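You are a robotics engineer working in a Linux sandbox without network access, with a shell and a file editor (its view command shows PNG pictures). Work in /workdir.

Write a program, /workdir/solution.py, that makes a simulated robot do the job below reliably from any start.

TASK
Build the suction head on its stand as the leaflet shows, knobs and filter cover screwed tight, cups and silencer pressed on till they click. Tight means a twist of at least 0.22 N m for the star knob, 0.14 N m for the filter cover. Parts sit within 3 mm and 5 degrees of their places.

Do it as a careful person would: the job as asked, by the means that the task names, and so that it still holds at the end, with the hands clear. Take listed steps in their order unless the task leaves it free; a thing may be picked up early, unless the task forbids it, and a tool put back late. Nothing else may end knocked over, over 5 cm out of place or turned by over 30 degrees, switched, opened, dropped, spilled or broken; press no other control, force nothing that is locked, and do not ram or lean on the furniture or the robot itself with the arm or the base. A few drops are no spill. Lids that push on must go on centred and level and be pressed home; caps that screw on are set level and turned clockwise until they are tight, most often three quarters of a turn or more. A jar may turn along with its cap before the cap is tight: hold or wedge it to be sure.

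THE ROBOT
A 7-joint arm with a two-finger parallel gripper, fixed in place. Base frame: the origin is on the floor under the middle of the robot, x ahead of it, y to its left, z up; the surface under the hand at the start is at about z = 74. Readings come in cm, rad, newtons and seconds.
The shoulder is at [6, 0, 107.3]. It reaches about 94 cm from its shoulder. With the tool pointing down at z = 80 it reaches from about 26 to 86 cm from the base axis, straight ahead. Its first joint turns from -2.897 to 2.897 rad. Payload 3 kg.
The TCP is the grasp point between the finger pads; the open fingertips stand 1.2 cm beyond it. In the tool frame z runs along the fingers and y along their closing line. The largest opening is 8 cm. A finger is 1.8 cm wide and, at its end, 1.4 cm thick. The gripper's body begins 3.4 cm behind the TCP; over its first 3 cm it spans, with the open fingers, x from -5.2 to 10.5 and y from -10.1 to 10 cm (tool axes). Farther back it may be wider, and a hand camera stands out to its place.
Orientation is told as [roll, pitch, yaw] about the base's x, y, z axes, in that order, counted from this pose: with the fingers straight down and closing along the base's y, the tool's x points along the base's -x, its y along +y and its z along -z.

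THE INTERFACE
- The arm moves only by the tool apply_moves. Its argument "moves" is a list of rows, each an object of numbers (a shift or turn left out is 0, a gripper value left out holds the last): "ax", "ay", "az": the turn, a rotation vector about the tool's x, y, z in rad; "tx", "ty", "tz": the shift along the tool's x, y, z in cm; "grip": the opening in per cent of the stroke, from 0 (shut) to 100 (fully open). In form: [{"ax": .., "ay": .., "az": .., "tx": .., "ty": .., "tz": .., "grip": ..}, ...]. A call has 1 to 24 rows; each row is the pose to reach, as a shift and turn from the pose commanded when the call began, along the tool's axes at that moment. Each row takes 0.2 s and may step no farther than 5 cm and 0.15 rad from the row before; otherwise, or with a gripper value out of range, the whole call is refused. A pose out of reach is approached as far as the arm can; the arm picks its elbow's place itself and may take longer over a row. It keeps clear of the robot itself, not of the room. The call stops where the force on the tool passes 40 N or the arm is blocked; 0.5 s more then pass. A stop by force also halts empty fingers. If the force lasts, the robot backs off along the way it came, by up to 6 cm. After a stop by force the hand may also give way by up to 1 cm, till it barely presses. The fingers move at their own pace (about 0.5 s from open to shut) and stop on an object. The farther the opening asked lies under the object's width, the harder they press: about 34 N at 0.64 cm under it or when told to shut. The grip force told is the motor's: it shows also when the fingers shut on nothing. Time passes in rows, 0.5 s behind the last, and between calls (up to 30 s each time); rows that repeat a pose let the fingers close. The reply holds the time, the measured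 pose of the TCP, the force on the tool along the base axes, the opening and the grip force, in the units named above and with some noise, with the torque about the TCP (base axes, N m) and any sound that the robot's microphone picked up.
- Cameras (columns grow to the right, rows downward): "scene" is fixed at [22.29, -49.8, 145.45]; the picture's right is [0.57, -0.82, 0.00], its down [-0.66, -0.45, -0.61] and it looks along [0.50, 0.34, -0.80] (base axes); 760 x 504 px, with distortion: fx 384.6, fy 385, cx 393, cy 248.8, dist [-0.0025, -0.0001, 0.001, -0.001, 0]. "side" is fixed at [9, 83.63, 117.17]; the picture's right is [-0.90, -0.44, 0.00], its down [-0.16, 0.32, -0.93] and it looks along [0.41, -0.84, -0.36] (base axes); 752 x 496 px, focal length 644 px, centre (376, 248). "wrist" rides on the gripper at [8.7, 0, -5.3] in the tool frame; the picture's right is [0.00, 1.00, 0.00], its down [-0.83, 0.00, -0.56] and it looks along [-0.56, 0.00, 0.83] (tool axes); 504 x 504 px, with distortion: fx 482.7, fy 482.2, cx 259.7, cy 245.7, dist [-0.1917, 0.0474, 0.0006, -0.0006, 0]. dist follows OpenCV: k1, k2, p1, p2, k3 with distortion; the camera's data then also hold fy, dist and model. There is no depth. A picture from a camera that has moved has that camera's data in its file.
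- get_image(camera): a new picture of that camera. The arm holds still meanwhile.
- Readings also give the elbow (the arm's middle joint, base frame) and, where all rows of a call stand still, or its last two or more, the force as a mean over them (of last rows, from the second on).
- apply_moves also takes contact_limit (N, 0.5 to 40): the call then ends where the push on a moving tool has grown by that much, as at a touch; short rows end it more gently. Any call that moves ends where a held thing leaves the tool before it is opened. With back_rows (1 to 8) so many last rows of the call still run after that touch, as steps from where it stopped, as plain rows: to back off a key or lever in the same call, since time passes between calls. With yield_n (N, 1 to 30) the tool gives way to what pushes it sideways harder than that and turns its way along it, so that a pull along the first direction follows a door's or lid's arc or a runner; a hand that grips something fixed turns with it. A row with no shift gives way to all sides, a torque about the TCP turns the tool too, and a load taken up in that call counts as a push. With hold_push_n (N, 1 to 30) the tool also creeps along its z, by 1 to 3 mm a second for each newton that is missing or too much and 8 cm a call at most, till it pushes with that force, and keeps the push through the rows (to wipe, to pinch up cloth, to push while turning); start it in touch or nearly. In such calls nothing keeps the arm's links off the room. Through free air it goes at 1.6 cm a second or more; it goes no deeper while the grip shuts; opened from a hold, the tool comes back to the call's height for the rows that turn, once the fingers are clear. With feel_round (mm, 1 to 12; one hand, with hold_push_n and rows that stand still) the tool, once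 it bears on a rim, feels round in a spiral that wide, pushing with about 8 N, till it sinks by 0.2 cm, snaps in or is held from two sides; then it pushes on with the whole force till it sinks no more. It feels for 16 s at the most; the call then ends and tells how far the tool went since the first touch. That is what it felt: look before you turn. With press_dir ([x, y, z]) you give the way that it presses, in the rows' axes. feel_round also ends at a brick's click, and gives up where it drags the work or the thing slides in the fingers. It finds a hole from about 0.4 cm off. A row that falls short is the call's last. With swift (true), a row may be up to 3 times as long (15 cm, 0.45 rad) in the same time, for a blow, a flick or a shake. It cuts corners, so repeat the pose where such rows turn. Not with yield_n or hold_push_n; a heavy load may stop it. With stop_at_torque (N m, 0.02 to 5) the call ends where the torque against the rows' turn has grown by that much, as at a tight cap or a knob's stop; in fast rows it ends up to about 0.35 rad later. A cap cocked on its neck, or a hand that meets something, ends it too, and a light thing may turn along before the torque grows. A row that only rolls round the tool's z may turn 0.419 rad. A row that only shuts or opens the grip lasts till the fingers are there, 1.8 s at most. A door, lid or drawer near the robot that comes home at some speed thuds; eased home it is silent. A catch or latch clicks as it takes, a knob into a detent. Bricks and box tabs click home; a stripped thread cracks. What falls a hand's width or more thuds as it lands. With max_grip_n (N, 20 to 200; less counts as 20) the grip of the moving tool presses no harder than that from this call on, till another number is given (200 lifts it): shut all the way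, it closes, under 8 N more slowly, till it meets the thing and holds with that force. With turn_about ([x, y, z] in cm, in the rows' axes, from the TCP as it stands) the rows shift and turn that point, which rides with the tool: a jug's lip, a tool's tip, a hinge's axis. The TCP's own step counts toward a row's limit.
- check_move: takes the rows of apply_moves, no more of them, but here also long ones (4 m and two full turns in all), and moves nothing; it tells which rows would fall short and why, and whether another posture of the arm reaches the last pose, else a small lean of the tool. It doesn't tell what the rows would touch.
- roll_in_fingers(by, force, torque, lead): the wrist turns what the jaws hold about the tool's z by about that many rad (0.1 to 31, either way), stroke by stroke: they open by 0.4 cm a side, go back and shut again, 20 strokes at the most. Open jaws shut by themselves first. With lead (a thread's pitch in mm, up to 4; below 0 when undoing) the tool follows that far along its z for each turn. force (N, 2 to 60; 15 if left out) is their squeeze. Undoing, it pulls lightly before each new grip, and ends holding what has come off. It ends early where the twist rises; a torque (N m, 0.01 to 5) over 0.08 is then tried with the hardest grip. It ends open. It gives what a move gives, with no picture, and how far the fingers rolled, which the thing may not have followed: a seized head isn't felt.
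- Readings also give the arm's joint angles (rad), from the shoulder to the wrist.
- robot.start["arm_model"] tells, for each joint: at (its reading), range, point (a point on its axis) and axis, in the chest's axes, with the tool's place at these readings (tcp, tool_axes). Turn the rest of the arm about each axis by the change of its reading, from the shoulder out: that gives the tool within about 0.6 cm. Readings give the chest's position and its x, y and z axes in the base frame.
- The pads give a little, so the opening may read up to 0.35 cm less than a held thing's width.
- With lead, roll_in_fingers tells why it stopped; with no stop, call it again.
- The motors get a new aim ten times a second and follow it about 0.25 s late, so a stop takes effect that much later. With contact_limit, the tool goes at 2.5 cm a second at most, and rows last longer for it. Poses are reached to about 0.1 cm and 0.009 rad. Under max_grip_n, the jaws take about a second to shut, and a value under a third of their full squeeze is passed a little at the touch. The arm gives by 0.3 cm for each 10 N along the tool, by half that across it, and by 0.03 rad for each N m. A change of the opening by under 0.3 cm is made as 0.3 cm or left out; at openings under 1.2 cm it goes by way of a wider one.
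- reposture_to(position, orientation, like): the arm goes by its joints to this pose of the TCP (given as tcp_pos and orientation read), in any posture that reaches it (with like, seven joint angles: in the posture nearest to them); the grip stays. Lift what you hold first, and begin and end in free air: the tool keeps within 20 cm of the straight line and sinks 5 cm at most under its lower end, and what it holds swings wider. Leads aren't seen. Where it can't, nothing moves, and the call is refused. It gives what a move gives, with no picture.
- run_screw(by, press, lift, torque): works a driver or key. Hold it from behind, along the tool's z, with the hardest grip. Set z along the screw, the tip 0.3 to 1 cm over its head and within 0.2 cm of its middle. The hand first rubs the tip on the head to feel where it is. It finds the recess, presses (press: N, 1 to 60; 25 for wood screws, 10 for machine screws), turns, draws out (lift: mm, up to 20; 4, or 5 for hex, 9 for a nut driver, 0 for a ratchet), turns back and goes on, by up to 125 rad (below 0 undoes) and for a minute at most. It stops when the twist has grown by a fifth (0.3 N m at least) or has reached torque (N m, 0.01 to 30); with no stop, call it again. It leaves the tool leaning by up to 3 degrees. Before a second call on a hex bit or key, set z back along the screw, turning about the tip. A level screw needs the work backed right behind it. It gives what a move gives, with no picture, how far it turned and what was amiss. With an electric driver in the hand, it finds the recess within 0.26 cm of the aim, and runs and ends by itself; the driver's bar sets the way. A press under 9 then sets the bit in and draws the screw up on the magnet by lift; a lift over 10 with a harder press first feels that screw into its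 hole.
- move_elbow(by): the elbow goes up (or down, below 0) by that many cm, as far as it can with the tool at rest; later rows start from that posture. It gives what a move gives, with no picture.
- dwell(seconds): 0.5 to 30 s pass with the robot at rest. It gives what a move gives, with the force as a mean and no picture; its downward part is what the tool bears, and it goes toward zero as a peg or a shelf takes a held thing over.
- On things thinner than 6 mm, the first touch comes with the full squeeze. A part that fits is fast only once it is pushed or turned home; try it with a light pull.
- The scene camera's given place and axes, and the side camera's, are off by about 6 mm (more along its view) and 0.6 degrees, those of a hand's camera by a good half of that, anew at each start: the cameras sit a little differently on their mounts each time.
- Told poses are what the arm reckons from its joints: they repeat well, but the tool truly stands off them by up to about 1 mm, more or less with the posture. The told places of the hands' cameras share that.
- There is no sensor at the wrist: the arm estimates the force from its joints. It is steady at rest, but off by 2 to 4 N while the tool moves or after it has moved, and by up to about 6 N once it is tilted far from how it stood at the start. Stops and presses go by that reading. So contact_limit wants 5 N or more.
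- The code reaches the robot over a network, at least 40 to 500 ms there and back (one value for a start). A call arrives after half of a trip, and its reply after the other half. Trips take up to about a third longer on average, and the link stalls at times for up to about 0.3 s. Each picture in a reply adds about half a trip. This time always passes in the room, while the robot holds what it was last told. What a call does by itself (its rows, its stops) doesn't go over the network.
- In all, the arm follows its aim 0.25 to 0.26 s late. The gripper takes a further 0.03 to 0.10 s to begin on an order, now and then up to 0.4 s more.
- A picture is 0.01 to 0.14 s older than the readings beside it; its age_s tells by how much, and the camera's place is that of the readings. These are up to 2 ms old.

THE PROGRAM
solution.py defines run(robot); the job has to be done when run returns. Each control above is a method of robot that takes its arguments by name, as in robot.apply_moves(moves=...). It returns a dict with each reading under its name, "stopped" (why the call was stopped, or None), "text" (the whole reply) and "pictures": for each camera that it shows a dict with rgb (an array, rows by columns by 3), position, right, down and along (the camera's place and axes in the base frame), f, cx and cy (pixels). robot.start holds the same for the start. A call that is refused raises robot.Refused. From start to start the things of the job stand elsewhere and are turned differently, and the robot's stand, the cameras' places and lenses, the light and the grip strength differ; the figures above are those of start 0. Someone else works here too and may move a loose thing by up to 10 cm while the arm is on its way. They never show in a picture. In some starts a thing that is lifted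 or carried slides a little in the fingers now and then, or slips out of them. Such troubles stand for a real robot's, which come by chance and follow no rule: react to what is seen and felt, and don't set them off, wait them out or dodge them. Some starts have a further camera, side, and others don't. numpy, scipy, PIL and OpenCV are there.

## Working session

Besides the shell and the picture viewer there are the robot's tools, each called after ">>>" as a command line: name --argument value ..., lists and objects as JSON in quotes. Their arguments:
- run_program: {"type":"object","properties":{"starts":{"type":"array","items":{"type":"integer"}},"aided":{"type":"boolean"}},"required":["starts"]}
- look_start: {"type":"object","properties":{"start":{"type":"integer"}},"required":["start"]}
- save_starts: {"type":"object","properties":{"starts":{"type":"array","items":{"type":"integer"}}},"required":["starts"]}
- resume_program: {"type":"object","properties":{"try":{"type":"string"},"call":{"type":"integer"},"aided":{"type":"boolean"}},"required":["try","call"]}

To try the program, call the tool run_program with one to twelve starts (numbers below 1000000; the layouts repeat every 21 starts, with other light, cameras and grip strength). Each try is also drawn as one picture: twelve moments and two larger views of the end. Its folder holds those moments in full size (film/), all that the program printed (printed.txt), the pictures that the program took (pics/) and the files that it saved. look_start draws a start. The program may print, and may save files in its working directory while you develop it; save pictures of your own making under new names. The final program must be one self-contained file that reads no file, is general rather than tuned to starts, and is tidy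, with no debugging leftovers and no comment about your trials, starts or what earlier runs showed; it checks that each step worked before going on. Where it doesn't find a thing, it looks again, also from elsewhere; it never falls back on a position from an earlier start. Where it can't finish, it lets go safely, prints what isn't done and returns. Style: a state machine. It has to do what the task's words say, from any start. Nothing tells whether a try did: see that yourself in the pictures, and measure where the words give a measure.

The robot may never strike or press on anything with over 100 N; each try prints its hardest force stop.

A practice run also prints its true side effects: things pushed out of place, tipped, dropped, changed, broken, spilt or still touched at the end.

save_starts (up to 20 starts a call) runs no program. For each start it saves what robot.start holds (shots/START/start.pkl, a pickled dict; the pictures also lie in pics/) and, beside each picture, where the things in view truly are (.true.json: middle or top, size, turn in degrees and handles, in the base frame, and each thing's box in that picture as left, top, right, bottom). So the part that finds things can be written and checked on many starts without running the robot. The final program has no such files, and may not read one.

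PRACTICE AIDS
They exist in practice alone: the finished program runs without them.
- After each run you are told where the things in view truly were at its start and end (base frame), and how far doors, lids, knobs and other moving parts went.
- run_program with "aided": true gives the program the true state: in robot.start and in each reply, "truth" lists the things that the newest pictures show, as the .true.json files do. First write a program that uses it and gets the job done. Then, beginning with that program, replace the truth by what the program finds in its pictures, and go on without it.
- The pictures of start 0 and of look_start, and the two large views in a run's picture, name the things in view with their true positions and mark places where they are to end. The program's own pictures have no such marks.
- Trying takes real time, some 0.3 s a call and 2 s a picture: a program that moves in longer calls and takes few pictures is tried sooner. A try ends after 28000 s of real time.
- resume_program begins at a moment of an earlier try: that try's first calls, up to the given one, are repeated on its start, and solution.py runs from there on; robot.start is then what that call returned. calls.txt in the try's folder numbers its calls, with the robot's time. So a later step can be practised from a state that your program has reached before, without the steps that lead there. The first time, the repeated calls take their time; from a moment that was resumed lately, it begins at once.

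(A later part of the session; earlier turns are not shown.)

```bash
cd /workdir; bash tmp/L.sh 032_start115 245 275; cat src/e_arm.py
```

```text
 245 2 [65.92 8.55 84.67] F [ 1. -3. 1.] Mz -0.11 w 3.63 g 36 
 246 2 [65.92 8.55 84.67] F [ 1. -2. 1.] Mz -0.20 w 3.63 g 36 
 247 2 [65.92 8.55 84.67] F [ 0. -2. 0.] Mz -0.16 w 3.63 g 37 
 248 2 [65.92 8.55 84.67] F [ 1. -2. 0.] Mz -0.14 w 3.63 g 36 
 249 2 [65.92 8.55 84.67] F [ 0. -3. -0.] Mz -0.13 w 3.63 g 36 
 250 2 [65.92 8.55 84.67] F [ 0. -2. 1.] Mz -0.03 w 3.63 g 36 
 251 2 [65.92 8.55 84.67] F [-1. -2. 1.] Mz -0.08 w 3.63 g 35 
 252 2 [65.92 8.56 84.67] F [ 0. -3. 1.] Mz -0.08 w 3.63 g 36 
 253 2 [65.92 8.56 84.66] F [-0. -2. 1.] Mz -0.09 w 3.63 g 36 
 254 2 [65.92 8.56 84.66] F [-0. -3. 2.] Mz -0.12 w 3.63 g 36 
 255 2 [65.93 8.56 84.66] F [ 0. -2. 1.] Mz -0.12 w 3.63 g 36 
 256 2 [65.93 8.56 84.66] F [ 0. -2. 1.] Mz -0.17 w 3.63 g 36 
 257 2 [65.93 8.56 84.66] F [ 0. -2. 1.] Mz -0.08 w 3.63 g 36 
 258 2 [65.93 8.56 84.66] F [ 0. -3. 2.] Mz -0.08 w 3.63 g 36 
 259 2 [65.93 8.56 84.66] F [ 0. -3. 2.] Mz -0.06 w 3.63 g 36 
 260 1 [65.82 8.5 84.65] F [ 1. -4. 1.] Mz -0.05 w 4.42 g 0 row 1: the force on the tool passed its limit at 40 N (the readings are from after the stop)
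 261 5 [65.93 8.38 84.76] F [-0. -3. 0.] Mz -0.01 w 4.42 g 0 
 262 1 {'cl': 8.0} [65.87 8.44 84.67] F [-1. -3. 0.] Mz -0.01 w 4.42 g 0 
 263 1 [65.9 8.53 84.69] F [-2. -2. 3.] Mz 0.02 w 3.57 g 36 
 264 24 {'hp': 4.0, 'st': 0.24000000000000002} [66.01 8.45 84.6 ] F [-0. -2. 1.] Mz -0.35 w 3.63 g 36 row 23: TORQUE
 265 2 [66.02 8.45 84.6 ] F [ 0. -2. 1.] Mz 0.07 w 3.63 g 36 
 266 2 [66.02 8.44 84.6 ] F [-0. -2. 1.] Mz 0.09 w 3.63 g 36 
 267 2 [66.01 8.44 84.6 ] F [-0. -2. 1.] Mz 0.43 w 3.63 g 36 
 268 2 [66.02 8.42 84.6 ] F [-0. -3. 1.] Mz 0.54 w 3.63 g 36 
 269 1 [66.02 8.43 84.6 ] F [-1. -2. -0.] Mz -0.03 w 4.73 g 0 
 270 13 [65.93 8.44 84.65] F [-0. -2. -0.] Mz -0.13 w 4.73 g 0 
 271 1 {'cl': 8.0} [65.94 8.41 84.66] F [ 0. -3. -0.] Mz -0.09 w 4.73 g 0 
 272 1 [65.91 8.53 84.6 ] F [-1. -0. -0.] Mz -0.16 w 3.63 g 36 
 273 24 {'hp': 4.0, 'st': 0.24000000000000002} [65.97 8.52 84.59] F [ 2. -3. 1.] Mz -0.30 w 3.58 g 35 row 3: TORQUE
 274 2 [65.96 8.52 84.59] F [ 0. -3. 0.] Mz -0.05 w 3.57 g 34 
 275 2 [65.94 8.52 84.59] F [-0. -3. 0.] Mz -0.04 w 3.57 g 34 
# ---------------------------------------------------------------- moving the arm

class Setback(Exception):
    """A step did not go as planned; the job goes on from a fresh look."""


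def between(start, end, step=4.5, swing=0.14):
    """Poses on the straight way from start (left out) to end, so many cm and rad apart at most."""
    rotvec = rotvec_of(end.R @ start.R.T)
    count = int(max(np.linalg.norm(end.p - start.p) / step, np.linalg.norm(rotvec) / swing)) + 1
    return [start.nudged(np.append(end.p - start.p, rotvec) * (i + 1) / count) for i in range(count)]


def gap(a, b):
    """How far two poses lie apart, with 0.1 rad counted as 1 cm."""
    return np.linalg.norm(a.p - b.p) + 10 * np.linalg.norm(rotvec_of(a.R @ b.R.T))


class Arm:
    """The robot's controls in terms of poses, with the latest readings."""

    ROWS = 24

    def __init__(self, robot):
        self.robot, self.heard = robot, ""
        self.take(robot.start)
        self.aim = self.pose

    def take(self, reply):
        self.pose = Pose(Rotation.from_euler("xyz", reply["orientation"]).as_matrix() @ TOOL_DOWN, reply["tcp_pos"])
        self.joints = np.array(reply["joint angles"])
        self.width = reply["width"]
        self.moment = np.array(reply["moment"])
        self.stopped = reply["stopped"]
        self.heard += " ".join(line for line in reply["text"].splitlines() if line.startswith("heard"))

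    def rows(self, poses):
        steps = [self.aim.inv @ pose for pose in poses]
        return [dict(zip(("tx", "ty", "tz", "ax", "ay", "az"), map(float, [*step.p, *rotvec_of(step.R)])))
                for step in steps]

    def follow(self, poses, opening=None, **options):
        """Passes through the poses; tells whether it got to the last without a stop."""
        for start in range(0, len(poses), self.ROWS):
            batch = poses[start:start + self.ROWS]
            rows = self.rows(batch)
            if opening is not None:
                rows = [dict(row, grip=float(np.clip(100 * opening / FULL_OPENING, 0, 100))) for row in rows]
            self.take(self.robot.apply_moves(moves=rows, **options))
            strayed = gap(self.pose, batch[-1]) > 1.5
            if self.stopped or strayed:
                self.aim = self.pose
                return False
            self.aim = batch[-1]
            if "hold_push_n" in options:
                self.aim = self.aim.shifted((self.pose.p - self.aim.p) * UP)
        return True

    def line(self, pose, step=4.5, opening=None, **options):
        return self.follow(between(self.aim, pose, step), opening, **options)

    def shift(self, shift, step=4.5, **options):
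        return self.line(self.aim.shifted(shift), step, **options)

    def roll(self, tool, start, end, step=0.35, **options):
        """Turns about the axis of a tool pose, from one angle to another."""
        angles = np.linspace(start, end, int(abs(end - start) / step) + 2)
        return self.follow([tool @ Pose(turn_z(angle)) for angle in angles], **options)

    def reposture(self, pose, joints):
        orientation = Rotation.from_matrix(pose.R @ TOOL_DOWN).as_euler("xyz").tolist()
        self.take(self.robot.reposture_to(position=pose.p.tolist(), orientation=orientation, like=joints.tolist()))
        self.aim = self.pose

    def grip(self, opening):
        self.follow([self.aim], opening)

    def creep(self, goal, way, stages, limit, point=np.zeros(3), slow=0.15):
        """Feels its way to goal, through stages that lie so many cm from it along way; tells whether it met nothing.

        At each stage it makes up for how far a point that rides with the tool has strayed from its line."""
        bias = np.zeros(3)
        for distance in stages:
            stage = goal.shifted(distance * way)
            step = 0.5 if distance > 1.5 + stages[-2] else slow
            if not self.line(stage.shifted(bias), step, contact_limit=limit):
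                return False
            error = stage(point) - self.pose(point)
            bias += error - way * (error @ way)
        return True

    def land(self, goal, stages, limit, slow=0.15):
        """Creeps down and tells whether it touched; a touch well above goal may be false, so it is tried again."""
        touched = not self.creep(goal, UP, stages, limit, slow=slow)
        if self.pose.p[2] > goal.p[2] + 0.4:
            touched = not self.creep(goal, UP, stages, limit + 2.0, slow=slow)
        return touched
```

View /workdir/runs/032_start114/film.png

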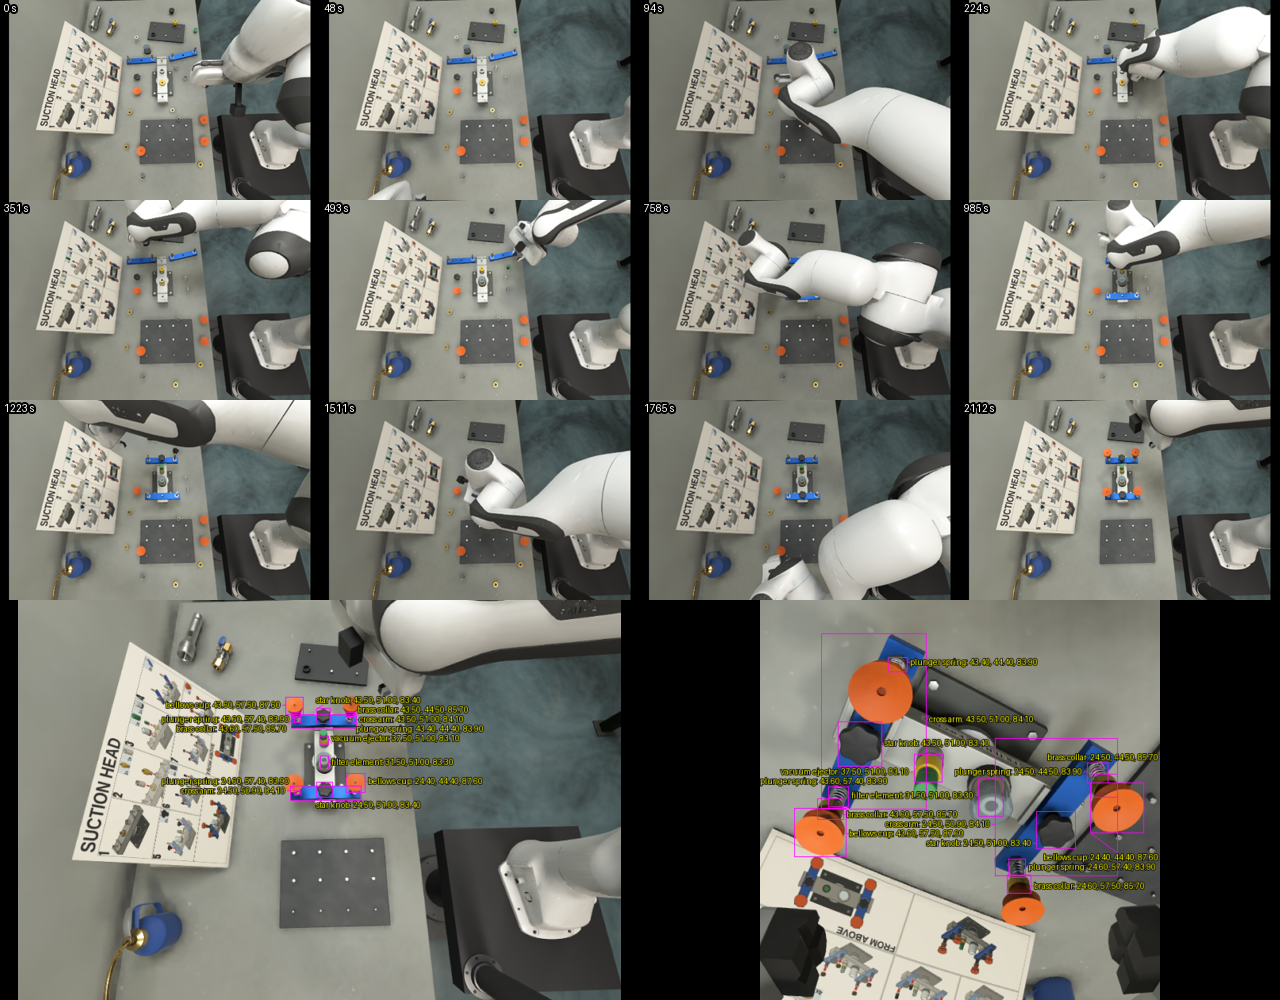

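```bash
cd /workdir; cat build.py; cat src/a_base.py src/b_kin.py
```

```text
import glob,sys
src='\n\n'.join(open(f).read().rstrip('\n')+'\n' for f in sorted(glob.glob('/workdir/src/*.py')))
h=open('/workdir/dev/harness.py').read()
open('/workdir/tmp/S.py','w').write(src)
open('/workdir/tmp/H.py','w').write(src+h)
if len(sys.argv)>1:
    open('/workdir/solution.py','w').write(src if sys.argv[1]=='final' else src+'\n\n'+h.replace('#CFG#','_CFG.update(%s)'%(sys.argv[2] if len(sys.argv)>2 else '')))
"""Builds the suction head on its stand, as a state machine (class Job, at the end).

The wrist camera surveys the table, and models of the stand, the trays and the parts are fitted to its pictures.
Each part is then taken, set upright first if need be, aligned over its seat, felt into it, and screwed or pressed on.
After any setback the table is surveyed anew. Lengths are in cm, angles in rad unless they are called tilts.
"""
import collections
import copy
import functools
import itertools
from dataclasses import dataclass, replace

import cv2
import numpy as np
from scipy import ndimage
from scipy.spatial.transform import Rotation

UP = np.array([0.0, 0.0, 1.0])
TOOL_DOWN = np.diag([-1.0, 1.0, -1.0])


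# ---------------------------------------------------------------- geometry

def first(pair):
    return pair[0]


def unit(v):
    v = np.asarray(v, float)
    return v / (np.linalg.norm(v, axis=-1, keepdims=True) + 1e-12)


def turn(rotvec):
    return cv2.Rodrigues(np.array(rotvec, float))[0]


def turn_z(angle):
    return turn([0.0, 0.0, angle])


def rotvec_of(R):
    return Rotation.from_matrix(R).as_rotvec()


def heading(angle):
    return np.array([np.cos(angle), np.sin(angle), 0.0])


def bearing(v):
    return np.arctan2(v[1], v[0])


def wrap(angle, period=2 * np.pi):
    return (angle + period / 2) % period - period / 2


def angle_between(a, b):
    return np.arccos(np.clip(unit(a) @ unit(b), -1.0, 1.0))


def turn_onto(a, b):
    """The shortest rotation that takes direction a to direction b."""
    axis = np.cross(a, b)
    if np.linalg.norm(axis) < 1e-6:
        axis = np.cross(a, np.eye(3)[np.argmin(np.abs(a))])
    return turn(unit(axis) * angle_between(a, b))


class Pose:
    """A rigid transform: rotation R and position p."""

    def __init__(self, R=None, p=(0.0, 0.0, 0.0)):
        self.R = np.eye(3) if R is None else np.array(R, float)
        self.p = np.array(p, float)

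    def __matmul__(self, other):
        return Pose(self.R @ other.R, self.R @ other.p + self.p)

    def __call__(self, points):
        return np.asarray(points, float) @ self.R.T + self.p

    @property
    def inv(self):
        return Pose(self.R.T, -self.R.T @ self.p)

    @property
    def axis(self):
        return self.R[:, 2]

    def shifted(self, shift):
        return Pose(self.R, self.p + shift)

    def nudged(self, x):
        """Shifted by x[:3] and turned about its own origin by x[3:], both in the outer frame."""
        return Pose(turn(x[3:6]) @ self.R, self.p + x[:3])

    def back(self, distance):
        return self.shifted(-distance * self.axis)

    def turned_about(self, point, R):
        return Pose(R @ self.R, R @ (self.p - point) + point)


# ---------------------------------------------------------------- solids

class Lathe:
    """A solid of revolution about a vertical line through (x, y); section is its (radius, height) outline."""

    CELL = 0.02
    RIM = 1.0

    def __init__(self, section, x=0.0, y=0.0, outlined=True):
        self.section = np.array(section, float)
        self.centre = np.array([x, y, 0.0])
        self.outlined = outlined
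        self.radius = self.section[:, 0].max()
        self.low, self.high = self.section[:, 1].min(), self.section[:, 1].max()
        self.corner = np.array([-self.radius - self.RIM, self.low - self.RIM])
        size = np.array([2 * self.radius, self.high - self.low]) + 2 * self.RIM
        solid = np.zeros((size[::-1] / self.CELL).astype(int) + 1, np.uint8)
        for side in (1, -1):
            outline = (self.section * [side, 1] - self.corner) / self.CELL
            cv2.fillPoly(solid, [np.round(outline).astype(np.int32)], 1)
        outside = cv2.distanceTransform(1 - solid, cv2.DIST_L2, 5)
        self.field = (outside - cv2.distanceTransform(solid, cv2.DIST_L2, 5)) * self.CELL

    def distance(self, points):
        r = np.hypot(points[..., 0] - self.centre[0], points[..., 1] - self.centre[1])
        h = points[..., 2]
        r_in = np.minimum(r, self.radius + self.RIM - self.CELL)
        h_in = np.clip(h, self.low - self.RIM, self.high + self.RIM - self.CELL)
        column = ((r_in - self.corner[0]) / self.CELL + 0.5).astype(int)
        row = ((h_in - self.corner[1]) / self.CELL + 0.5).astype(int)
        return self.field[row, column] + np.hypot(r - r_in, h - h_in)

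    def ring(self, r, h, count):
        a = np.arange(count) * 2 * np.pi / count
        return np.stack([r * np.cos(a), r * np.sin(a), np.full(count, h)], 1) + self.centre

    def edges(self, eye):
        """Points and tangents of the rims and of the flanks as seen from eye."""
        points, tangents = [], []
        eye = eye - self.centre
        for r, h in self.section:
            if r > 0.01:
                ring = self.ring(r, h, 12 + 6 * int(r * 3.1))
                points.append(ring)
                tangents.append(unit(np.roll(ring, -1, 0) - np.roll(ring, 1, 0)))
        for (r0, h0), (r1, h1) in zip(self.section, self.section[1:]):
            if h1 - h0 > 0.17 and min(r0, r1) > 0.01:
                touch = (r0 + (r1 - r0) / (h1 - h0) * (eye[2] - h0)) / (np.hypot(*eye[:2]) + 1e-9)
                for side in (1, -1):
                    out = heading(bearing(eye) + side * np.arccos(np.clip(touch, -1, 1)))
                    line = segment(self.centre + r0 * out + h0 * UP, self.centre + r1 * out + h1 * UP)
                    points.append(line[0])
                    tangents.append(line[1] * (abs(touch) < 1))
        return np.vstack(points), np.vstack(tangents)

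    def hulls(self):
        """Convex pieces whose union is the outer form."""
        return [np.vstack([self.ring(r0, h0, 20), self.ring(r1, h1, 20)])
                for (r0, h0), (r1, h1) in zip(self.section, self.section[1:]) if h1 > h0]

    def skin(self, step):
        rings = []
        for a, b in zip(self.section, self.section[1:]):
            for r, h in np.linspace(a, b, int(np.linalg.norm(b - a) / step) + 1, endpoint=False):
                rings.append(self.ring(r, h, int(2 * np.pi * r / step) + 1))
        return np.vstack(rings)


class Star(Lathe):
    """A disc with six lobes."""

    def swell(self, points):
        return 1 + 0.085 * np.cos(6 * np.arctan2(points[..., 1:2], points[..., :1])) * np.array([1, 1, 0])

    def distance(self, points):
        return super().distance(points / self.swell(points))

    def ring(self, r, h, count):
        points = super().ring(r, h, count)
        return points * self.swell(points)

    def edges(self, eye):
        rims = [self.ring(self.radius, h, 60) for h in (self.low, self.high)]
        return np.vstack(rims), np.vstack([unit(np.roll(rim, -1, 0) - np.roll(rim, 1, 0)) for rim in rims])


class Box:
    """A box along the axes, from corner low to corner high."""

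    def __init__(self, low, high, outlined=True):
        self.centre = (np.array(low, float) + high) / 2
        self.half = np.abs(np.array(high, float) - low) / 2
        self.outlined = outlined
        self.corners = self.centre + self.half * np.array(list(itertools.product((-1, 1), repeat=3)))
        lines = [segment(self.corners[i], self.corners[i | bit], 0.4)
                 for i in range(8) for bit in (1, 2, 4) if not i & bit]
        self.lines = tuple(np.vstack(part) for part in zip(*lines))

    def distance(self, points):
        over = [np.abs(points[..., i] - self.centre[i]) - self.half[i] for i in range(3)]
        return np.sqrt(sum(np.maximum(side, 0) ** 2 for side in over)) + np.minimum(np.max(over, axis=0), 0)

    def edges(self, eye):
        return self.lines

    def hulls(self):
        return [self.corners]

    def skin(self, step):
        ticks = [np.linspace(-h, h, int(np.ceil(2 * h / step)) + 1) for h in self.half]
        grid = np.stack(np.meshgrid(*ticks, indexing="ij"), -1).reshape(-1, 3)
        return grid[(np.abs(grid) > self.half - 1e-6).any(1)] + self.centre


def segment(a, b, step=0.2):
    """Points along a straight line, and its direction at each."""
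    a, b = np.array(a, float), np.array(b, float)
    count = max(int(np.linalg.norm(b - a) / step + 0.37), 1)
    return a + np.outer((np.arange(count) + 0.5) / count, b - a), np.tile(unit(b - a), (count, 1))


def rod(r, low, high, x=0.0, y=0.0, bore=0.0, outlined=True):
    section = [(bore, low), (r, low), (r, high), (bore, high), (bore, low)]
    return Lathe(section, x, y, outlined)


class Shape:
    """A union of solids."""

    SIGHT = np.geomspace(0.06, 14.0, 44)

    def __init__(self, *solids):
        self.solids = solids
        self.round = all(type(solid) is Lathe and not solid.centre.any() for solid in solids)
        self.corners = np.vstack(self.hulls())
        self.middle = (self.corners.min(0) + self.corners.max(0)) / 2
        self.half = self.corners.max(0) - self.middle
        self.radius = np.linalg.norm(self.corners - self.middle, axis=1).max()

    def distance(self, points):
        return np.min([solid.distance(points) for solid in self.solids], axis=0)

    def nearest(self, points, reach):
        """The distance of the nearest of points, or reach if that is less."""
        for i in (2, 0, 1):
            points = points[np.abs(points[:, i] - self.middle[i]) < self.half[i] + reach]
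        return self.distance(points).min(initial=reach) if len(points) else reach

    def hidden(self, points, eye):
        ways = unit(eye - points)
        passing = np.linalg.norm(np.cross(self.middle - points, ways), axis=1) < self.radius
        if passing.any():
            sight = points[passing, None] + ways[passing, None] * self.SIGHT[:, None]
            passing[passing] = self.distance(sight).min(1) < -0.03
        return passing

    def seen_from(self, eye, method):
        """A method's point sets for an eye that is rounded, so that they can be kept for the next time."""
        R = turn_z(bearing(eye)) if self.round else np.eye(3)
        eye = (eye - self.middle) @ R
        step = 2.0 ** np.floor(np.log2(np.linalg.norm(eye) / 16))
        return [points @ R.T for points in method(*(np.round(eye / step) * step + self.middle))]

    def edges(self, eye):
        """Points and tangents of the edges that can be seen from eye."""
        return self.seen_from(eye, self.find_edges)

    def probes(self, eye):
        """Points that lie just inside the outline as seen from eye, and points just outside it."""
        return self.seen_from(eye, self.find_probes)

    @functools.lru_cache(5000)
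    def find_edges(self, *eye):
        found = [solid.edges(np.array(eye)) for solid in self.solids if solid.outlined]
        points, tangents = (np.vstack(part) for part in zip(*found))
        seen = tangents.any(1) & ~self.hidden(points, np.array(eye))
        return np.float32(points[seen]), np.float32(tangents[seen])

    @functools.lru_cache(5000)
    def find_probes(self, *eye):
        points, tangents = self.find_edges(*eye)
        aside = 0.25 * unit(np.cross(tangents, eye - points))
        points = np.vstack([points + aside, points - aside])
        least = self.distance(points[:, None] + unit(eye - points)[:, None] * np.linspace(-4, 4, 60)[:, None]).min(1)
        return [np.float32(chosen[::len(chosen) // 60 + 1]) for chosen in (points[least < -0.08], points[least > 0.17])]

    def hulls(self):
        return [hull for solid in self.solids for hull in solid.hulls()]

    def skin(self):
        return np.vstack([solid.skin(max(0.4, self.radius / 30)) for solid in self.solids])
# ---------------------------------------------------------------- arm model

def tool_axes(yaw, lean=0.0):
    """Tool axes with the camera facing along yaw; a positive lean lifts the camera and tips the fingers toward it."""
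    return turn_z(yaw) @ turn([0.0, lean, 0.0]) @ TOOL_DOWN


def yaw_and_lean(R):
    yaw = bearing(np.cross(R[:, 1], UP))
    return yaw, np.arctan2(-R[:, 2] @ heading(yaw), -R[2, 2])


class Kinematics:
    """Forward and inverse kinematics for many poses at once."""

    MARGIN = 0.04

    def __init__(self, start):
        model = start["arm_model"]
        chest = Pose(np.array(start["chest axes"]).T, start["chest position"])
        self.at = np.array(model["at"])
        self.low, self.high = np.array(model["range"]).T
        self.points = chest(model["point"])
        self.axes = unit(np.array(model["axis"]) @ chest.R.T)
        self.tool = chest @ Pose(Rotation.from_matrix(np.array(model["tool_axes"]).T).as_matrix(), model["tcp"])
        self.shoulder = self.points[0]
        self.cross = np.cross(np.eye(3), self.axes[:, None])

    def forward(self, q):
        """Tool axes and position, and each joint's point and axis."""
        R, p = np.tile(np.eye(3), (len(q), 1, 1)), np.zeros((len(q), 3))
        points, axes = [], []
        for angle, point, axis, K in zip((q - self.at).T, self.points, self.axes, self.cross):
            points.append(R @ point + p)
            axes.append(R @ axis)
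            R = R @ (np.eye(3) + np.sin(angle)[:, None, None] * K + (1 - np.cos(angle))[:, None, None] * (K @ K))
            p = points[-1] - R @ point
        return R @ self.tool.R, R @ self.tool.p + p, np.stack(points, 1), np.stack(axes, 1)

    def easy_posture(self, R, p, twist=0.0):
        """Elbow up, the arm in one upright plane with the tool, the forearm twisted by so much."""
        q = np.tile([0.0, 0.3, 0.0, 1.9, twist, 0.9, 0.0], (len(p), 1))
        wrist = p - 20.0 * R[:, :, 2] - self.shoulder
        q[:, 0] = np.arctan2(wrist[:, 1], wrist[:, 0])
        yaw = np.arctan2(-R[:, 0, 1], R[:, 1, 1])
        middle = (self.low[6] + self.high[6]) / 2
        q[:, 6] = wrap(q[:, 0] - yaw - twist - middle) + middle
        return q

    def solve(self, R, p, q):
        """Joint angles for these tool poses, sought from q, and which of the poses are reached."""
        for _ in range(40):
            R_now, p_now, points, axes = self.forward(q)
            error = np.hstack([(p - p_now) / 30.0, Rotation.from_matrix(R @ R_now.transpose(0, 2, 1)).as_rotvec()])
            if np.abs(error).max() < 1e-4:
                break
            J = np.concatenate([np.cross(axes, p_now[:, None] - points) / 30.0, axes], 2)
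            room = np.minimum(q - self.low, self.high - q) - self.MARGIN
            free = J * np.clip((room - 0.06) / 0.3, 0.03, 1.0)[:, :, None]
            step = free @ np.linalg.solve(J.transpose(0, 2, 1) @ free + 1e-3 * np.eye(6), error[:, :, None])
            step = step[:, :, 0] / np.maximum(np.abs(step).max(1) / 0.4, 1.0)
            q = np.clip(q + step, self.low + self.MARGIN, self.high - self.MARGIN)
        return q, np.abs(error).max(1) < 2e-3
```

```bash
cd /workdir; cat src/c_models.py src/d_vision.py
```

```text
# ---------------------------------------------------------------- the things of the job

TABLE_HEIGHT = 74.0
TALLEST = 30.0
STUDS = (-9.5, 9.5)
PLUNGERS = (-6.5, 6.5)
PORT, SPIGOT = -3.5, 2.5
BEAM_TOP = 7.0
BOARD_TOP = 1.0
COIL_PITCH = 0.41

STAND = Shape(
    Box((-5.5, -7.0, 0.0), (5.5, 7.0, BOARD_TOP)),
    rod(2.6, 0.9, 4.0, outlined=False),
    rod(3.2, 3.7, 4.6, outlined=False),
    *[rod(0.62, 0.9, 1.55, x, y, outlined=False) for x in (-4.2, 4.2) for y in (-5.7, 5.7)],
    Box((-2.4, -12.2, 4.5), (2.4, 12.2, BEAM_TOP)),
    *[Box((-2.4, y + side * 1.72, 6.6), (2.4, y + side * 2.3, 7.67)) for y in STUDS for side in (-1, 1)],
    *[rod(0.4, 6.6, 9.32, 0.0, y) for y in STUDS],
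    rod(1.2, 6.6, 8.67, 0.0, PORT, bore=0.78),
    rod(1.5, 6.6, 7.79, 0.0, SPIGOT),
    rod(0.5, 7.4, 9.1, 0.0, SPIGOT))
TRAYS = (
    Shape(Box((-12.65, -10.0, 0.0), (12.65, 10.0, BOARD_TOP)),
          *[rod(r, 0.9, 1.7, x, y) for x in (-9.5, -3.15, 3.2, 9.55)
            for y, r in ((6.6, 0.32), (-0.3, 0.47), (-6.7, 0.47))]),
    Shape(Box((-10.65, -6.5, 0.0), (10.65, 6.5, BOARD_TOP)), rod(1.15, 0.9, 2.0, 7.55, 3.35, bore=0.75),
          *[rod(0.4, 0.9, 1.7, x, y) for x, y in ((7.6, -3.5), (0.1, 3.3), (-7.45, 3.3), (-7.45, -3.55))]))
LEAFLET = Shape(Box((0.0, -21.15, 0.0), (0.1, 21.15, 30.9)))
LEAFLET_LEAN = turn([0.0, np.pi / 6, 0.0])


@dataclass(eq=False)
class Kind:
    """A kind of part. Its frame has the origin in the middle of its foot and z up, as it sits in the finished head."""

    name: str
    shape: Shape
    tint: str
    tilts: tuple                # degrees from upright at which it rests on a table
    band: tuple                 # the heights between which the pads may take it
    hold: float                 # the best height for the TCP
    width: float
    give: float = 0.45          # how much narrower it may read in the grip
    tinted: Shape = None        # the portion that has the tint, if not all of it
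    posts: tuple = (0.0,)       # the places along x at which it can be taken
    period: float = 0.0         # the turn after which it looks the same; 0 if it is round
    two_way: bool = False       # either end may point up
    propped: tuple = ()         # tilts at which it can lean on a board's edge

    def fills(self, opening):
        return self.width - self.give < opening < self.width + 0.2


def turned(*section):
    return Shape(Lathe(section))


BAR = Box((-8.2, -1.5, 0.0), (8.2, 1.5, 1.0))
PLUNGER = [(0, 0.9), (0.95, 0.9), (0.95, 1.55), (0.5, 1.55), (0.5, 5.2), (0.38, 5.2), (0.38, 6.15), (0, 6.15)]
EJECTOR = Kind(
    "ejector", turned((0, 0), (0.7, 0), (0.7, 1.55), (1.1, 1.55), (1.1, 3.35), (0.4, 3.35), (0.4, 4.17), (0, 4.17)),
    "golden", tilts=(0, 90), band=(1.55, 3.35), hold=3.15, width=2.2, propped=(70, 110))
FILTER = Kind(
    "filter element", Shape(rod(1.0, 0, 3.0, bore=0.55)),
    "pale", tilts=(0, 90), band=(0.0, 3.0), hold=2.2, width=2.0, two_way=True, propped=(68,))
SILENCER = Kind(
    "silencer",
    turned((0.45, 0), (0.86, 0), (0.86, 0.85), (0.9, 0.85), (0.9, 2.35), (0, 2.35), (0, 1.0), (0.45, 1.0), (0.45, 0)),
    "green", tilts=(0, 90, 180), band=(0.0, 2.35), hold=1.9, width=1.8, propped=(62, 118))
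COVER = Kind(
    "filter cover",
    turned((1.55, 0), (2.0, 0), (2.0, 1.15), (1.84, 1.15), (1.84, 4.25), (0, 4.25), (0, 4.0), (1.55, 4.0), (1.55, 0)),
    "smoky", tilts=(0, 93, 180), band=(1.2, 4.25), hold=3.4, width=3.9, give=0.6, tinted=Shape(rod(1.84, 2.0, 4.25)))
ARM = Kind(
    "cross arm", Shape(BAR, rod(0.5, 1.0, 1.01), *[Lathe(PLUNGER, x) for x in PLUNGERS]),
    "blue", tilts=(0, 100), band=(1.8, 5.2), hold=4.3, width=1.0, tinted=Shape(BAR), posts=PLUNGERS, period=np.pi,
    propped=(22,))
KNOB = Kind(
    "star knob", Shape(rod(0.88, 0, 1.6), Star([(0, 1.6), (1.63, 1.6), (1.63, 2.45), (0, 2.45)])),
    "dark", tilts=(0, 65, 180), band=(1.6, 2.45), hold=2.6, width=3.55, give=0.85, period=np.pi / 3)
SPRING = Kind(
    "spring", turned((0.6, 0), *[(0.73, h) for h in np.linspace(0, 2.6, 17)], (0.6, 2.6), (0.6, 0)),
    "wiry", tilts=(0, 90), band=(0.0, 2.6), hold=2.1, width=1.5, tinted=Shape(rod(0.8, 0, 2.6)), two_way=True,
    propped=(65,))
COLLAR = Kind(
    "collar", Shape(rod(1.07, 0, 1.0, bore=0.6)),
    "golden", tilts=(0, 90), band=(0.0, 1.0), hold=1.35, width=2.15, two_way=True, propped=(45,))
CUP = Kind(
    "cup",
    turned((0, 0), (0.8, 0), (0.8, 1.0), (1.79, 1.5), (1.05, 2.0), (2.0, 2.68), (0.3, 2.68), (0.3, 2.3), (0, 2.3)),
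    "orange", tilts=(0, 60, 180), band=(1.3, 2.7), hold=2.5, width=4.0, give=2.0)


class Thing:
    """A shape at a pose."""

    def __init__(self, shape, pose):
        self.shape, self.pose = shape, pose

    @property
    def middle(self):
        return self.pose(self.shape.middle)

    def at(self, pose):
        moved = copy.copy(self)
        moved.pose = pose
        return moved

    def shifted(self, shift):
        return self.at(self.pose.shifted(shift))

    def placed(self, frame):
        """This thing, given in a frame, in the frame's surroundings."""
        return self.at(frame @ self.pose)

    def distance(self, points):
        return self.shape.distance(self.pose.inv(points))

    def hides(self, points, eye):
        return self.shape.hidden(self.pose.inv(points), self.pose.inv(eye))

    def edges(self, eye):
        points, tangents = self.shape.edges(self.pose.inv(eye))
        return self.pose(points), tangents @ self.pose.R.T

    def skin(self):
        return self.pose(self.shape.skin)

    def off_board(self, points):
        """How far points lie outside the board that this tray or stand has for a foot, as seen from above."""
        over = np.abs(self.pose.inv(points)) - self.shape.solids[0].half
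        return np.maximum(over[..., 0], over[..., 1])

    def board_rim(self):
        """Points round the sides of that board, a little under its top."""
        board = self.shape.solids[0]
        points = np.vstack([board.corners, board.lines[0]])
        return self.pose(points[points[:, 2] > BOARD_TOP - 0.01] - 0.3 * UP)


class Part(Thing):
    """One of the parts to be fitted."""

    def __init__(self, kind, pose):
        super().__init__(kind.shape, pose)
        self.kind = kind

    @property
    def tilt(self):
        tilt = angle_between(self.pose.axis, UP)
        return min(tilt, np.pi - tilt) if self.kind.two_way else tilt

    @property
    def standing(self):
        return abs(self.pose.axis[2]) > 0.99

    def flipped(self):
        return self.at(self.pose @ Pose().turned_about(self.shape.middle, turn([np.pi, 0.0, 0.0])))

    def probes(self, eye):
        return [self.pose(points) for points in (self.kind.tinted or self.shape).probes(self.pose.inv(eye))]


@dataclass(eq=False)
class Seat:
    """The place of a part on the stand, or on the part in another seat."""

    kind: Kind
    carrier: object             # the seat of the part that carries it, or None for the stand
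    x: float
    y: float
    entry: float                # the height of its foot where it begins to go on,
    rest: float                 # where it rests when let go,
    home: float                 # and where it ends
    twist: float = 0.0          # N m that it has to be screwed to
    clicks: bool = False
    part: Part = None
    turned: float = 0.0         # rad that the part has been screwed on so far
    done: bool = False

    @property
    def fastened(self):
        return bool(self.twist) or self.clicks


def seats_in_order():
    """The leaflet's steps."""
    ejector = Seat(EJECTOR, None, 0.0, PORT, 8.67, 7.05, 7.05)
    arms = [Seat(ARM, None, 0.0, y, 9.32, BEAM_TOP, BEAM_TOP) for y in STUDS]
    plungers = list(itertools.product(arms, PLUNGERS))
    return [ejector,
            Seat(FILTER, None, 0.0, SPIGOT, 9.1, 7.8, 7.8),
            Seat(COVER, None, 0.0, SPIGOT, 10.8, 7.43, BEAM_TOP, twist=0.14),
            Seat(SILENCER, ejector, 0.0, 0.0, 4.17, 3.6, 3.35, clicks=True),
            *arms,
            *[Seat(KNOB, None, 0.0, y, 9.32, 8.92, 8.0, twist=0.22) for y in STUDS],
            *[Seat(SPRING, arm, x, 0.0, 6.15, 1.57, 1.57) for arm, x in plungers],
            *[Seat(COLLAR, arm, x, 0.0, 6.15, 4.2, 4.2) for arm, x in plungers],
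            *[Seat(CUP, arm, x, 0.0, 6.15, 5.45, 5.2, clicks=True) for arm, x in plungers]]


# ---------------------------------------------------------------- the hand

FULL_OPENING = 8.0
FINGERTIP = 1.2
LENS = np.array([8.7, 0.0, -5.3])
SIGHT_LINE = unit([-0.56, 0.0, 0.83])
HAND_BODY = Shape(
    Box((-2.4, -10.4, -7.0), (2.4, 10.4, -3.1)),
    Box((-3.4, -10.6, -16.0), (3.4, 10.6, -5.5)),
    Box((-4.8, -4.8, -21.0), (4.8, 4.8, -9.8)),
    Box((-5.5, -2.0, -9.0), (0.0, 2.0, -4.2)),
    Box((7.2, -1.9, -8.8), (11.3, 1.9, -4.6)),
    Box((0.0, -1.0, -11.0), (8.0, 1.0, -6.6)))


@functools.lru_cache(200)
def fingers(opening):
    """The two fingers at that opening, in the tool frame."""
    steps = ((0.9, 1.4, -0.8, FINGERTIP), (1.0, 2.0, -1.9, -0.8), (1.1, 2.7, -3.6, -1.9))
    return Shape(*[Box((-half, side * opening / 2, back), (half, side * (opening / 2 + thick), front))
                   for side in (-1, 1) for half, thick, back, front in steps])
# ---------------------------------------------------------------- pictures

LEAST_LIKENESS = 0.4
LEAST_GUESS = 0.3               # a likeness that is worth a try while no better part is found
COLOURS = {  # the range of hue, and that of saturation
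    "blue": (205, 232, 0.42, 2.0), "orange": (3, 29, 0.5, 2.0), "golden": (33, 63, 0.24, 2.0),
    "green": (95, 170, 0.27, 2.0), "smoky": (175, 228, 0.075, 0.42)}


def within(x, low, high, soft):
    """1 where x lies between low and high, falling to 0 over soft."""
    return np.clip(np.minimum(x - low, high - x) / soft + 0.5, 0.0, 1.0)


def sample(image, uv, method=cv2.INTER_LINEAR):
    """The image at pixels uv, an array of any shape by 2."""
    pixels = uv.reshape(-1, 2).astype(np.float32)
    padded = np.resize(pixels, (-(-len(pixels) // 256) or 1, 256, 2))
    values = cv2.remap(image, padded, None, method)
    return values.reshape(-1, *image.shape[2:])[:len(pixels)].reshape(*uv.shape[:-1], *image.shape[2:])


def lattice(reach, step):
    """Offsets in a plane within reach of the origin, the nearest first."""
    ticks = np.arange(-int(reach / step), int(reach / step) + 1) * step
    offsets = np.stack(np.meshgrid(ticks, ticks), -1).reshape(-1, 2)
    lengths = np.linalg.norm(offsets, axis=1)
    return offsets[np.argsort(lengths, kind="stable")[:(lengths <= reach).sum()]]


class Photo:
    """A picture's pixels and what is worked out from them; white is the colour of the bare table."""

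    def __init__(self, rgb, white):
        self.rgb = np.asarray(rgb, np.uint8)
        self.white = np.float32(np.median(self.rgb, (0, 1)) if white is None else white)

    @functools.lru_cache(1)
    def hsv(self):
        return cv2.split(cv2.cvtColor(cv2.GaussianBlur(self.rgb / self.white, (0, 0), 0.7), cv2.COLOR_RGB2HSV))

    @functools.lru_cache(4)
    def slopes(self):
        tone = np.sqrt(self.rgb / self.white + 0.03) * 256
        return cv2.Scharr(tone, -1, 1, 0) / 32, cv2.Scharr(tone, -1, 0, 1) / 32

    @functools.lru_cache(6)
    def grain(self):
        """Cosine and sine of twice the edges' direction, scaled from 0 on plain ground to 1 on a clear edge."""
        du, dv = self.slopes()
        mean = np.full((1, 3), 1 / 3)
        x, y = (cv2.GaussianBlur(cv2.transform(image, mean), (0, 0), 0.7) for image in (du * du - dv * dv, 2 * du * dv))
        scale = cv2.magnitude(x, y) + 12.0
        return cv2.merge([x / scale, y / scale])

    def busy(self):
        return np.float16(cv2.GaussianBlur(cv2.magnitude(*cv2.split(self.grain())), (0, 0), 1.0))

    def bare(self):
        """A mask of the wide stretches of plain grey."""
        plain = ((self.busy < 0.45) & (self.hsv()[1] < 0.13)).astype(np.uint8)
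        plain = cv2.morphologyEx(plain, cv2.MORPH_OPEN, np.ones((9, 9)))
        _, labels, stats, _ = cv2.connectedComponentsWithStats(plain)
        return plain & (stats[:, 4] > 6000)[labels]

    @functools.lru_cache(8)
    def tint(self, name):
        """How well each pixel suits a kind of surface, from 0 to 1."""
        hue, saturation, value = self.hsv()
        if name in COLOURS:
            low, high, least, most = COLOURS[name]
            return within(hue, low, high, 6) * within(saturation, least, most, min(0.6 * least, 0.15))
        grey = within(saturation, -1, 0.2, 0.1)
        if name == "dark":
            return grey * within(value, -1, 0.8, 0.45)
        if name == "pale":
            return grey * (0.15 + 0.85 * within(value / cv2.blur(value, (71, 71)), 1.15, 9, 0.2))
        detail = cv2.GaussianBlur(np.abs(value - cv2.GaussianBlur(value, (0, 0), 1.6)), (0, 0), 1.3)
        return grey * within(detail, 0.028, 9, 0.025)


class View:
    """A photo and the camera that took it."""

    def __init__(self, picture, mount=Pose(), white=None, hand=None):
        axes = np.stack([picture["right"], picture["down"], picture["along"]], 1)
        self.told = Pose(Rotation.from_matrix(axes).as_matrix(), picture["position"])
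        self.pose = self.told @ mount
        self.focal = np.array([picture["f"], picture.get("fy", picture["f"])])
        self.middle = np.array([picture["cx"], picture["cy"]])
        self.lens = np.array(picture.get("dist", np.zeros(5)), float)
        self.photo = Photo(picture["rgb"], white)
        self.open = cv2.erode(1 - self.cover([hand] if hand else []), np.ones((7, 7)), borderValue=0)

    def cover(self, things):
        """A mask of the pixels that the things take up."""
        mask = np.zeros(self.photo.rgb.shape[:2], np.uint8)
        for thing in things:
            for hull in thing.shape.hulls():
                cv2.fillConvexPoly(mask, cv2.convexHull(self.pixels(thing.pose(hull)).astype(np.int32)), 1)
        return mask

    def without(self, things):
        """The same view, blind to what lies on or behind the things."""
        rest = copy.copy(self)
        rest.open = self.open & cv2.erode(1 - self.cover(things), np.ones((5, 5)))
        return rest

    def traced(self, things):
        """A mask of the pixels on and next to the things' edges."""
        mask = np.zeros_like(self.open)
        for thing in things:
            points, tangents = thing.edges(self.pose.p)
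            strokes = self.pixels(np.stack([points - 0.3 * tangents, points + 0.3 * tangents], 1))
            cv2.polylines(mask, np.round(strokes).astype(np.int32), False, 1, 8)
        return mask

    def pixels(self, points):
        local = self.pose.inv(points)
        x, y = np.moveaxis(np.clip(local[..., :2] / np.maximum(local[..., 2:], 0.1), -1.5, 1.5), -1, 0)
        k1, k2, p1, p2, k3 = self.lens
        r2 = x * x + y * y
        gain = 1 + r2 * (k1 + r2 * (k2 + r2 * k3))
        bent = [x * gain + 2 * p1 * x * y + p2 * (r2 + 2 * x * x), y * gain + 2 * p2 * x * y + p1 * (r2 + 2 * y * y)]
        return np.stack(bent, -1) * self.focal + self.middle

    def shows(self, points, blockers=()):
        """Which points are in the picture, and behind neither the fingers nor the blockers."""
        seen = sample(self.open, self.pixels(points), cv2.INTER_NEAREST) > 0
        for blocker in blockers:
            if seen.any():
                seen[seen] = ~blocker.hides(points[seen], self.pose.p)
        return seen

    def point_at(self, uv, height):
        """Where the sight line through a pixel is at that height."""
        ideal = cv2.undistortPoints((np.reshape(uv, (1, 1, 2)) - self.middle) / self.focal, np.eye(3), self.lens)
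        ray = self.pose.R @ np.append(ideal, 1.0)
        return self.pose.p + ray * (height - self.pose.p[2]) / min(ray[2], -0.05)

    def outline(self, points, tangents):
        """The pixels of edge points, and the edges' normals in the picture."""
        uv = self.pixels(points)
        return uv, unit(self.pixels(points + 0.01 * tangents) - uv)[..., ::-1] * [1, -1]

    def agreement(self, uv, normals):
        """How well the picture's edges run along the given ones, from -1 to 1."""
        grain = sample(self.photo.grain(), uv)
        nu, nv = normals[..., 0], normals[..., 1]
        return grain[..., 0] * (nu * nu - nv * nv) + grain[..., 1] * 2 * nu * nv

    def best_shift(self, uv, normals, reach):
        """The shift in pixels, within reach, that lays these edges on the picture's."""
        shifts = lattice(reach, 1.5)
        few = slice(None, None, len(uv) // 200 + 1)
        return shifts[self.agreement(uv[few] + shifts[:, None], normals[few]).sum(1).argmax()]

    def nearest_edges(self, uv, normals, reach):
        """How many pixels along each normal the picture's edge lies, and how clear it is."""
        steps = np.arange(-reach - 0.5, reach + 0.51, 0.5)
        du, dv = (sample(slope, uv[:, None] + normals[:, None] * steps[:, None], cv2.INTER_CUBIC)
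                  for slope in self.photo.slopes())
        nu, nv = normals[:, 0, None, None], normals[:, 1, None, None]
        across, along = np.linalg.norm(du * nu + dv * nv, axis=2), np.linalg.norm(du * nv - dv * nu, axis=2)
        middle = across[:, 1:-1]
        peak = (middle >= across[:, :-2]) & (middle > across[:, 2:]) & (middle > np.maximum(2 * along[:, 1:-1], 3))
        merit = peak * np.sqrt(np.minimum(middle, 30)) * np.exp(-(steps[1:-1] / reach) ** 2)
        rows, best = np.arange(len(uv)), merit.argmax(1)
        a, b, c = (across[rows, best + i] for i in range(3))
        found = merit[rows, best] > 0
        gaps = steps[best + 1] + 0.25 * (a - c) / np.minimum(a - 2 * b + c, -1e-6)
        return found * gaps, found * np.minimum(b / 15, 1)

    def edge_gaps(self, thing, reach, blockers=()):
        """A thing's edge points; for each the pixels to the picture's edge, a weight, and pixels per cm moved."""
        points, tangents = thing.edges(self.pose.p)
        seen = self.shows(points, blockers)
        points, (uv, normals) = points[seen], self.outline(points[seen], tangents[seen])
        shift, near = (self.best_shift(uv, normals, reach), 4) if reach > 6 else (np.zeros(2), reach)
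        gaps, clear = self.nearest_edges(uv + shift, normals, near)
        weights = clear / (1 + (4 * gaps / near) ** 2)
        rates = ((self.pixels(points[:, None] + 0.01 * np.eye(3)) - uv[:, None]) * normals[:, None]).sum(2) / 0.01
        return points, gaps + normals @ shift, weights / (1 + weights.sum() / 60), rates


def fit(thing, views, spread, reaches, blockers=(), frame=None):
    """The thing moved onto its edges in the views; spread is how far it may be off, in cm and rad in that frame."""
    frame = frame or Pose(p=thing.middle)
    basis, middle = np.kron(np.eye(2), frame.R), frame.p
    stiffness = basis @ np.diag(1 / np.square(spread)) @ basis.T
    x, moved = np.zeros(6), thing
    for reach in reaches:
        H, g = stiffness.copy(), -stiffness @ x
        for view in views:
            points, gaps, weights, rates = view.edge_gaps(moved, reach, blockers)
            J = np.hstack([rates, np.cross(points - middle - x[:3], rates)])
            H += J.T @ (weights[:, None] * J)
            g += J.T @ (weights * gaps)
        x += np.linalg.solve(H, g)
        moved = thing.at(thing.pose.turned_about(middle, turn(x[3:])).shifted(x[:3]))
    return moved


def calibrate(stand, views, height_spread):
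    """The stand, and the wrist camera's offset from its told place, that fit the stand's edges in all views."""
    stiffness = np.diag(1 / np.square([2.0, 2.0, height_spread, 1e-4, 1e-4, 0.1] + [0.3, 0.3, 0.6] + [0.007] * 3))
    x, moved = np.zeros(12), stand
    for reach in (40, 24, 16, 10, 8, 4, 3, 3, 2, 2, 1.5):
        H, g = stiffness.copy(), -stiffness @ x
        for view in views:
            points, gaps, weights, rates = view.edge_gaps(moved, reach)
            own = rates @ view.pose.R
            J = np.hstack([rates, np.cross(points - moved.pose.p, rates), -own, -np.cross(view.pose.inv(points), own)])
            H += J.T @ (weights[:, None] * J)
            g += J.T @ (weights * gaps)
        x += np.linalg.solve(H, g)
        moved, mount = stand.at(stand.pose.nudged(x[:6])), Pose().nudged(x[6:])
        for view in views:
            view.pose = view.told @ mount
    return moved, mount


def table_colour(stand, views):
    """The colour of the table round the stand."""
    ring = stand.pose([[x, y, 0.0] for x in range(-16, 17) for y in range(-20, 21) if abs(x) > 7])
    return np.median([np.median(sample(view.photo.rgb, view.pixels(ring[view.shows(ring)])), 0) for view in views], 0)


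def blobs(mask, least=4):
    """The middles of the mask's patches, largest first."""
    _, _, stats, middles = cv2.connectedComponentsWithStats(mask.astype(np.uint8))
    return [middles[i] for i in 1 + np.argsort(-stats[1:, 4]) if stats[i, 4] >= least]


def stand_guess(view):
    """The best match for the stand round any brass spot in the picture: (score, pose)."""
    hue, saturation, value = view.photo.hsv()
    points, tangents = STAND.edges(np.array([0.0, 0.0, 200.0]))
    top = points[:, 2] > BEAM_TOP - 0.2
    points, tangents = points[top] - [0.0, SPIGOT, 0.0], tangents[top]
    turns = np.array([turn_z(a) for a in np.arange(0, 2 * np.pi, 0.035)]).transpose(0, 2, 1)
    best = (0.0, Pose())
    for spot in blobs((hue > 30) & (hue < 65) & (saturation > 0.3) & (value > 0.4))[:60]:
        foot = view.point_at(spot, TABLE_HEIGHT + 8.0) - 8.0 * UP
        if 25 < np.hypot(*foot[:2]) < 90:
            uv, normals = view.outline(foot + points @ turns, tangents @ turns)
            for shift in itertools.product((-2, 0, 2), repeat=2):
                scores = view.agreement(uv + shift, normals).mean(1)
                if scores.max() > best[0]:
                    R, spigot = turns[scores.argmax()].T, view.point_at(spot + shift, TABLE_HEIGHT + 8.0)
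                    best = (scores.max(), Pose(R, spigot - R @ [0.0, SPIGOT, 8.0]))
    return best
```

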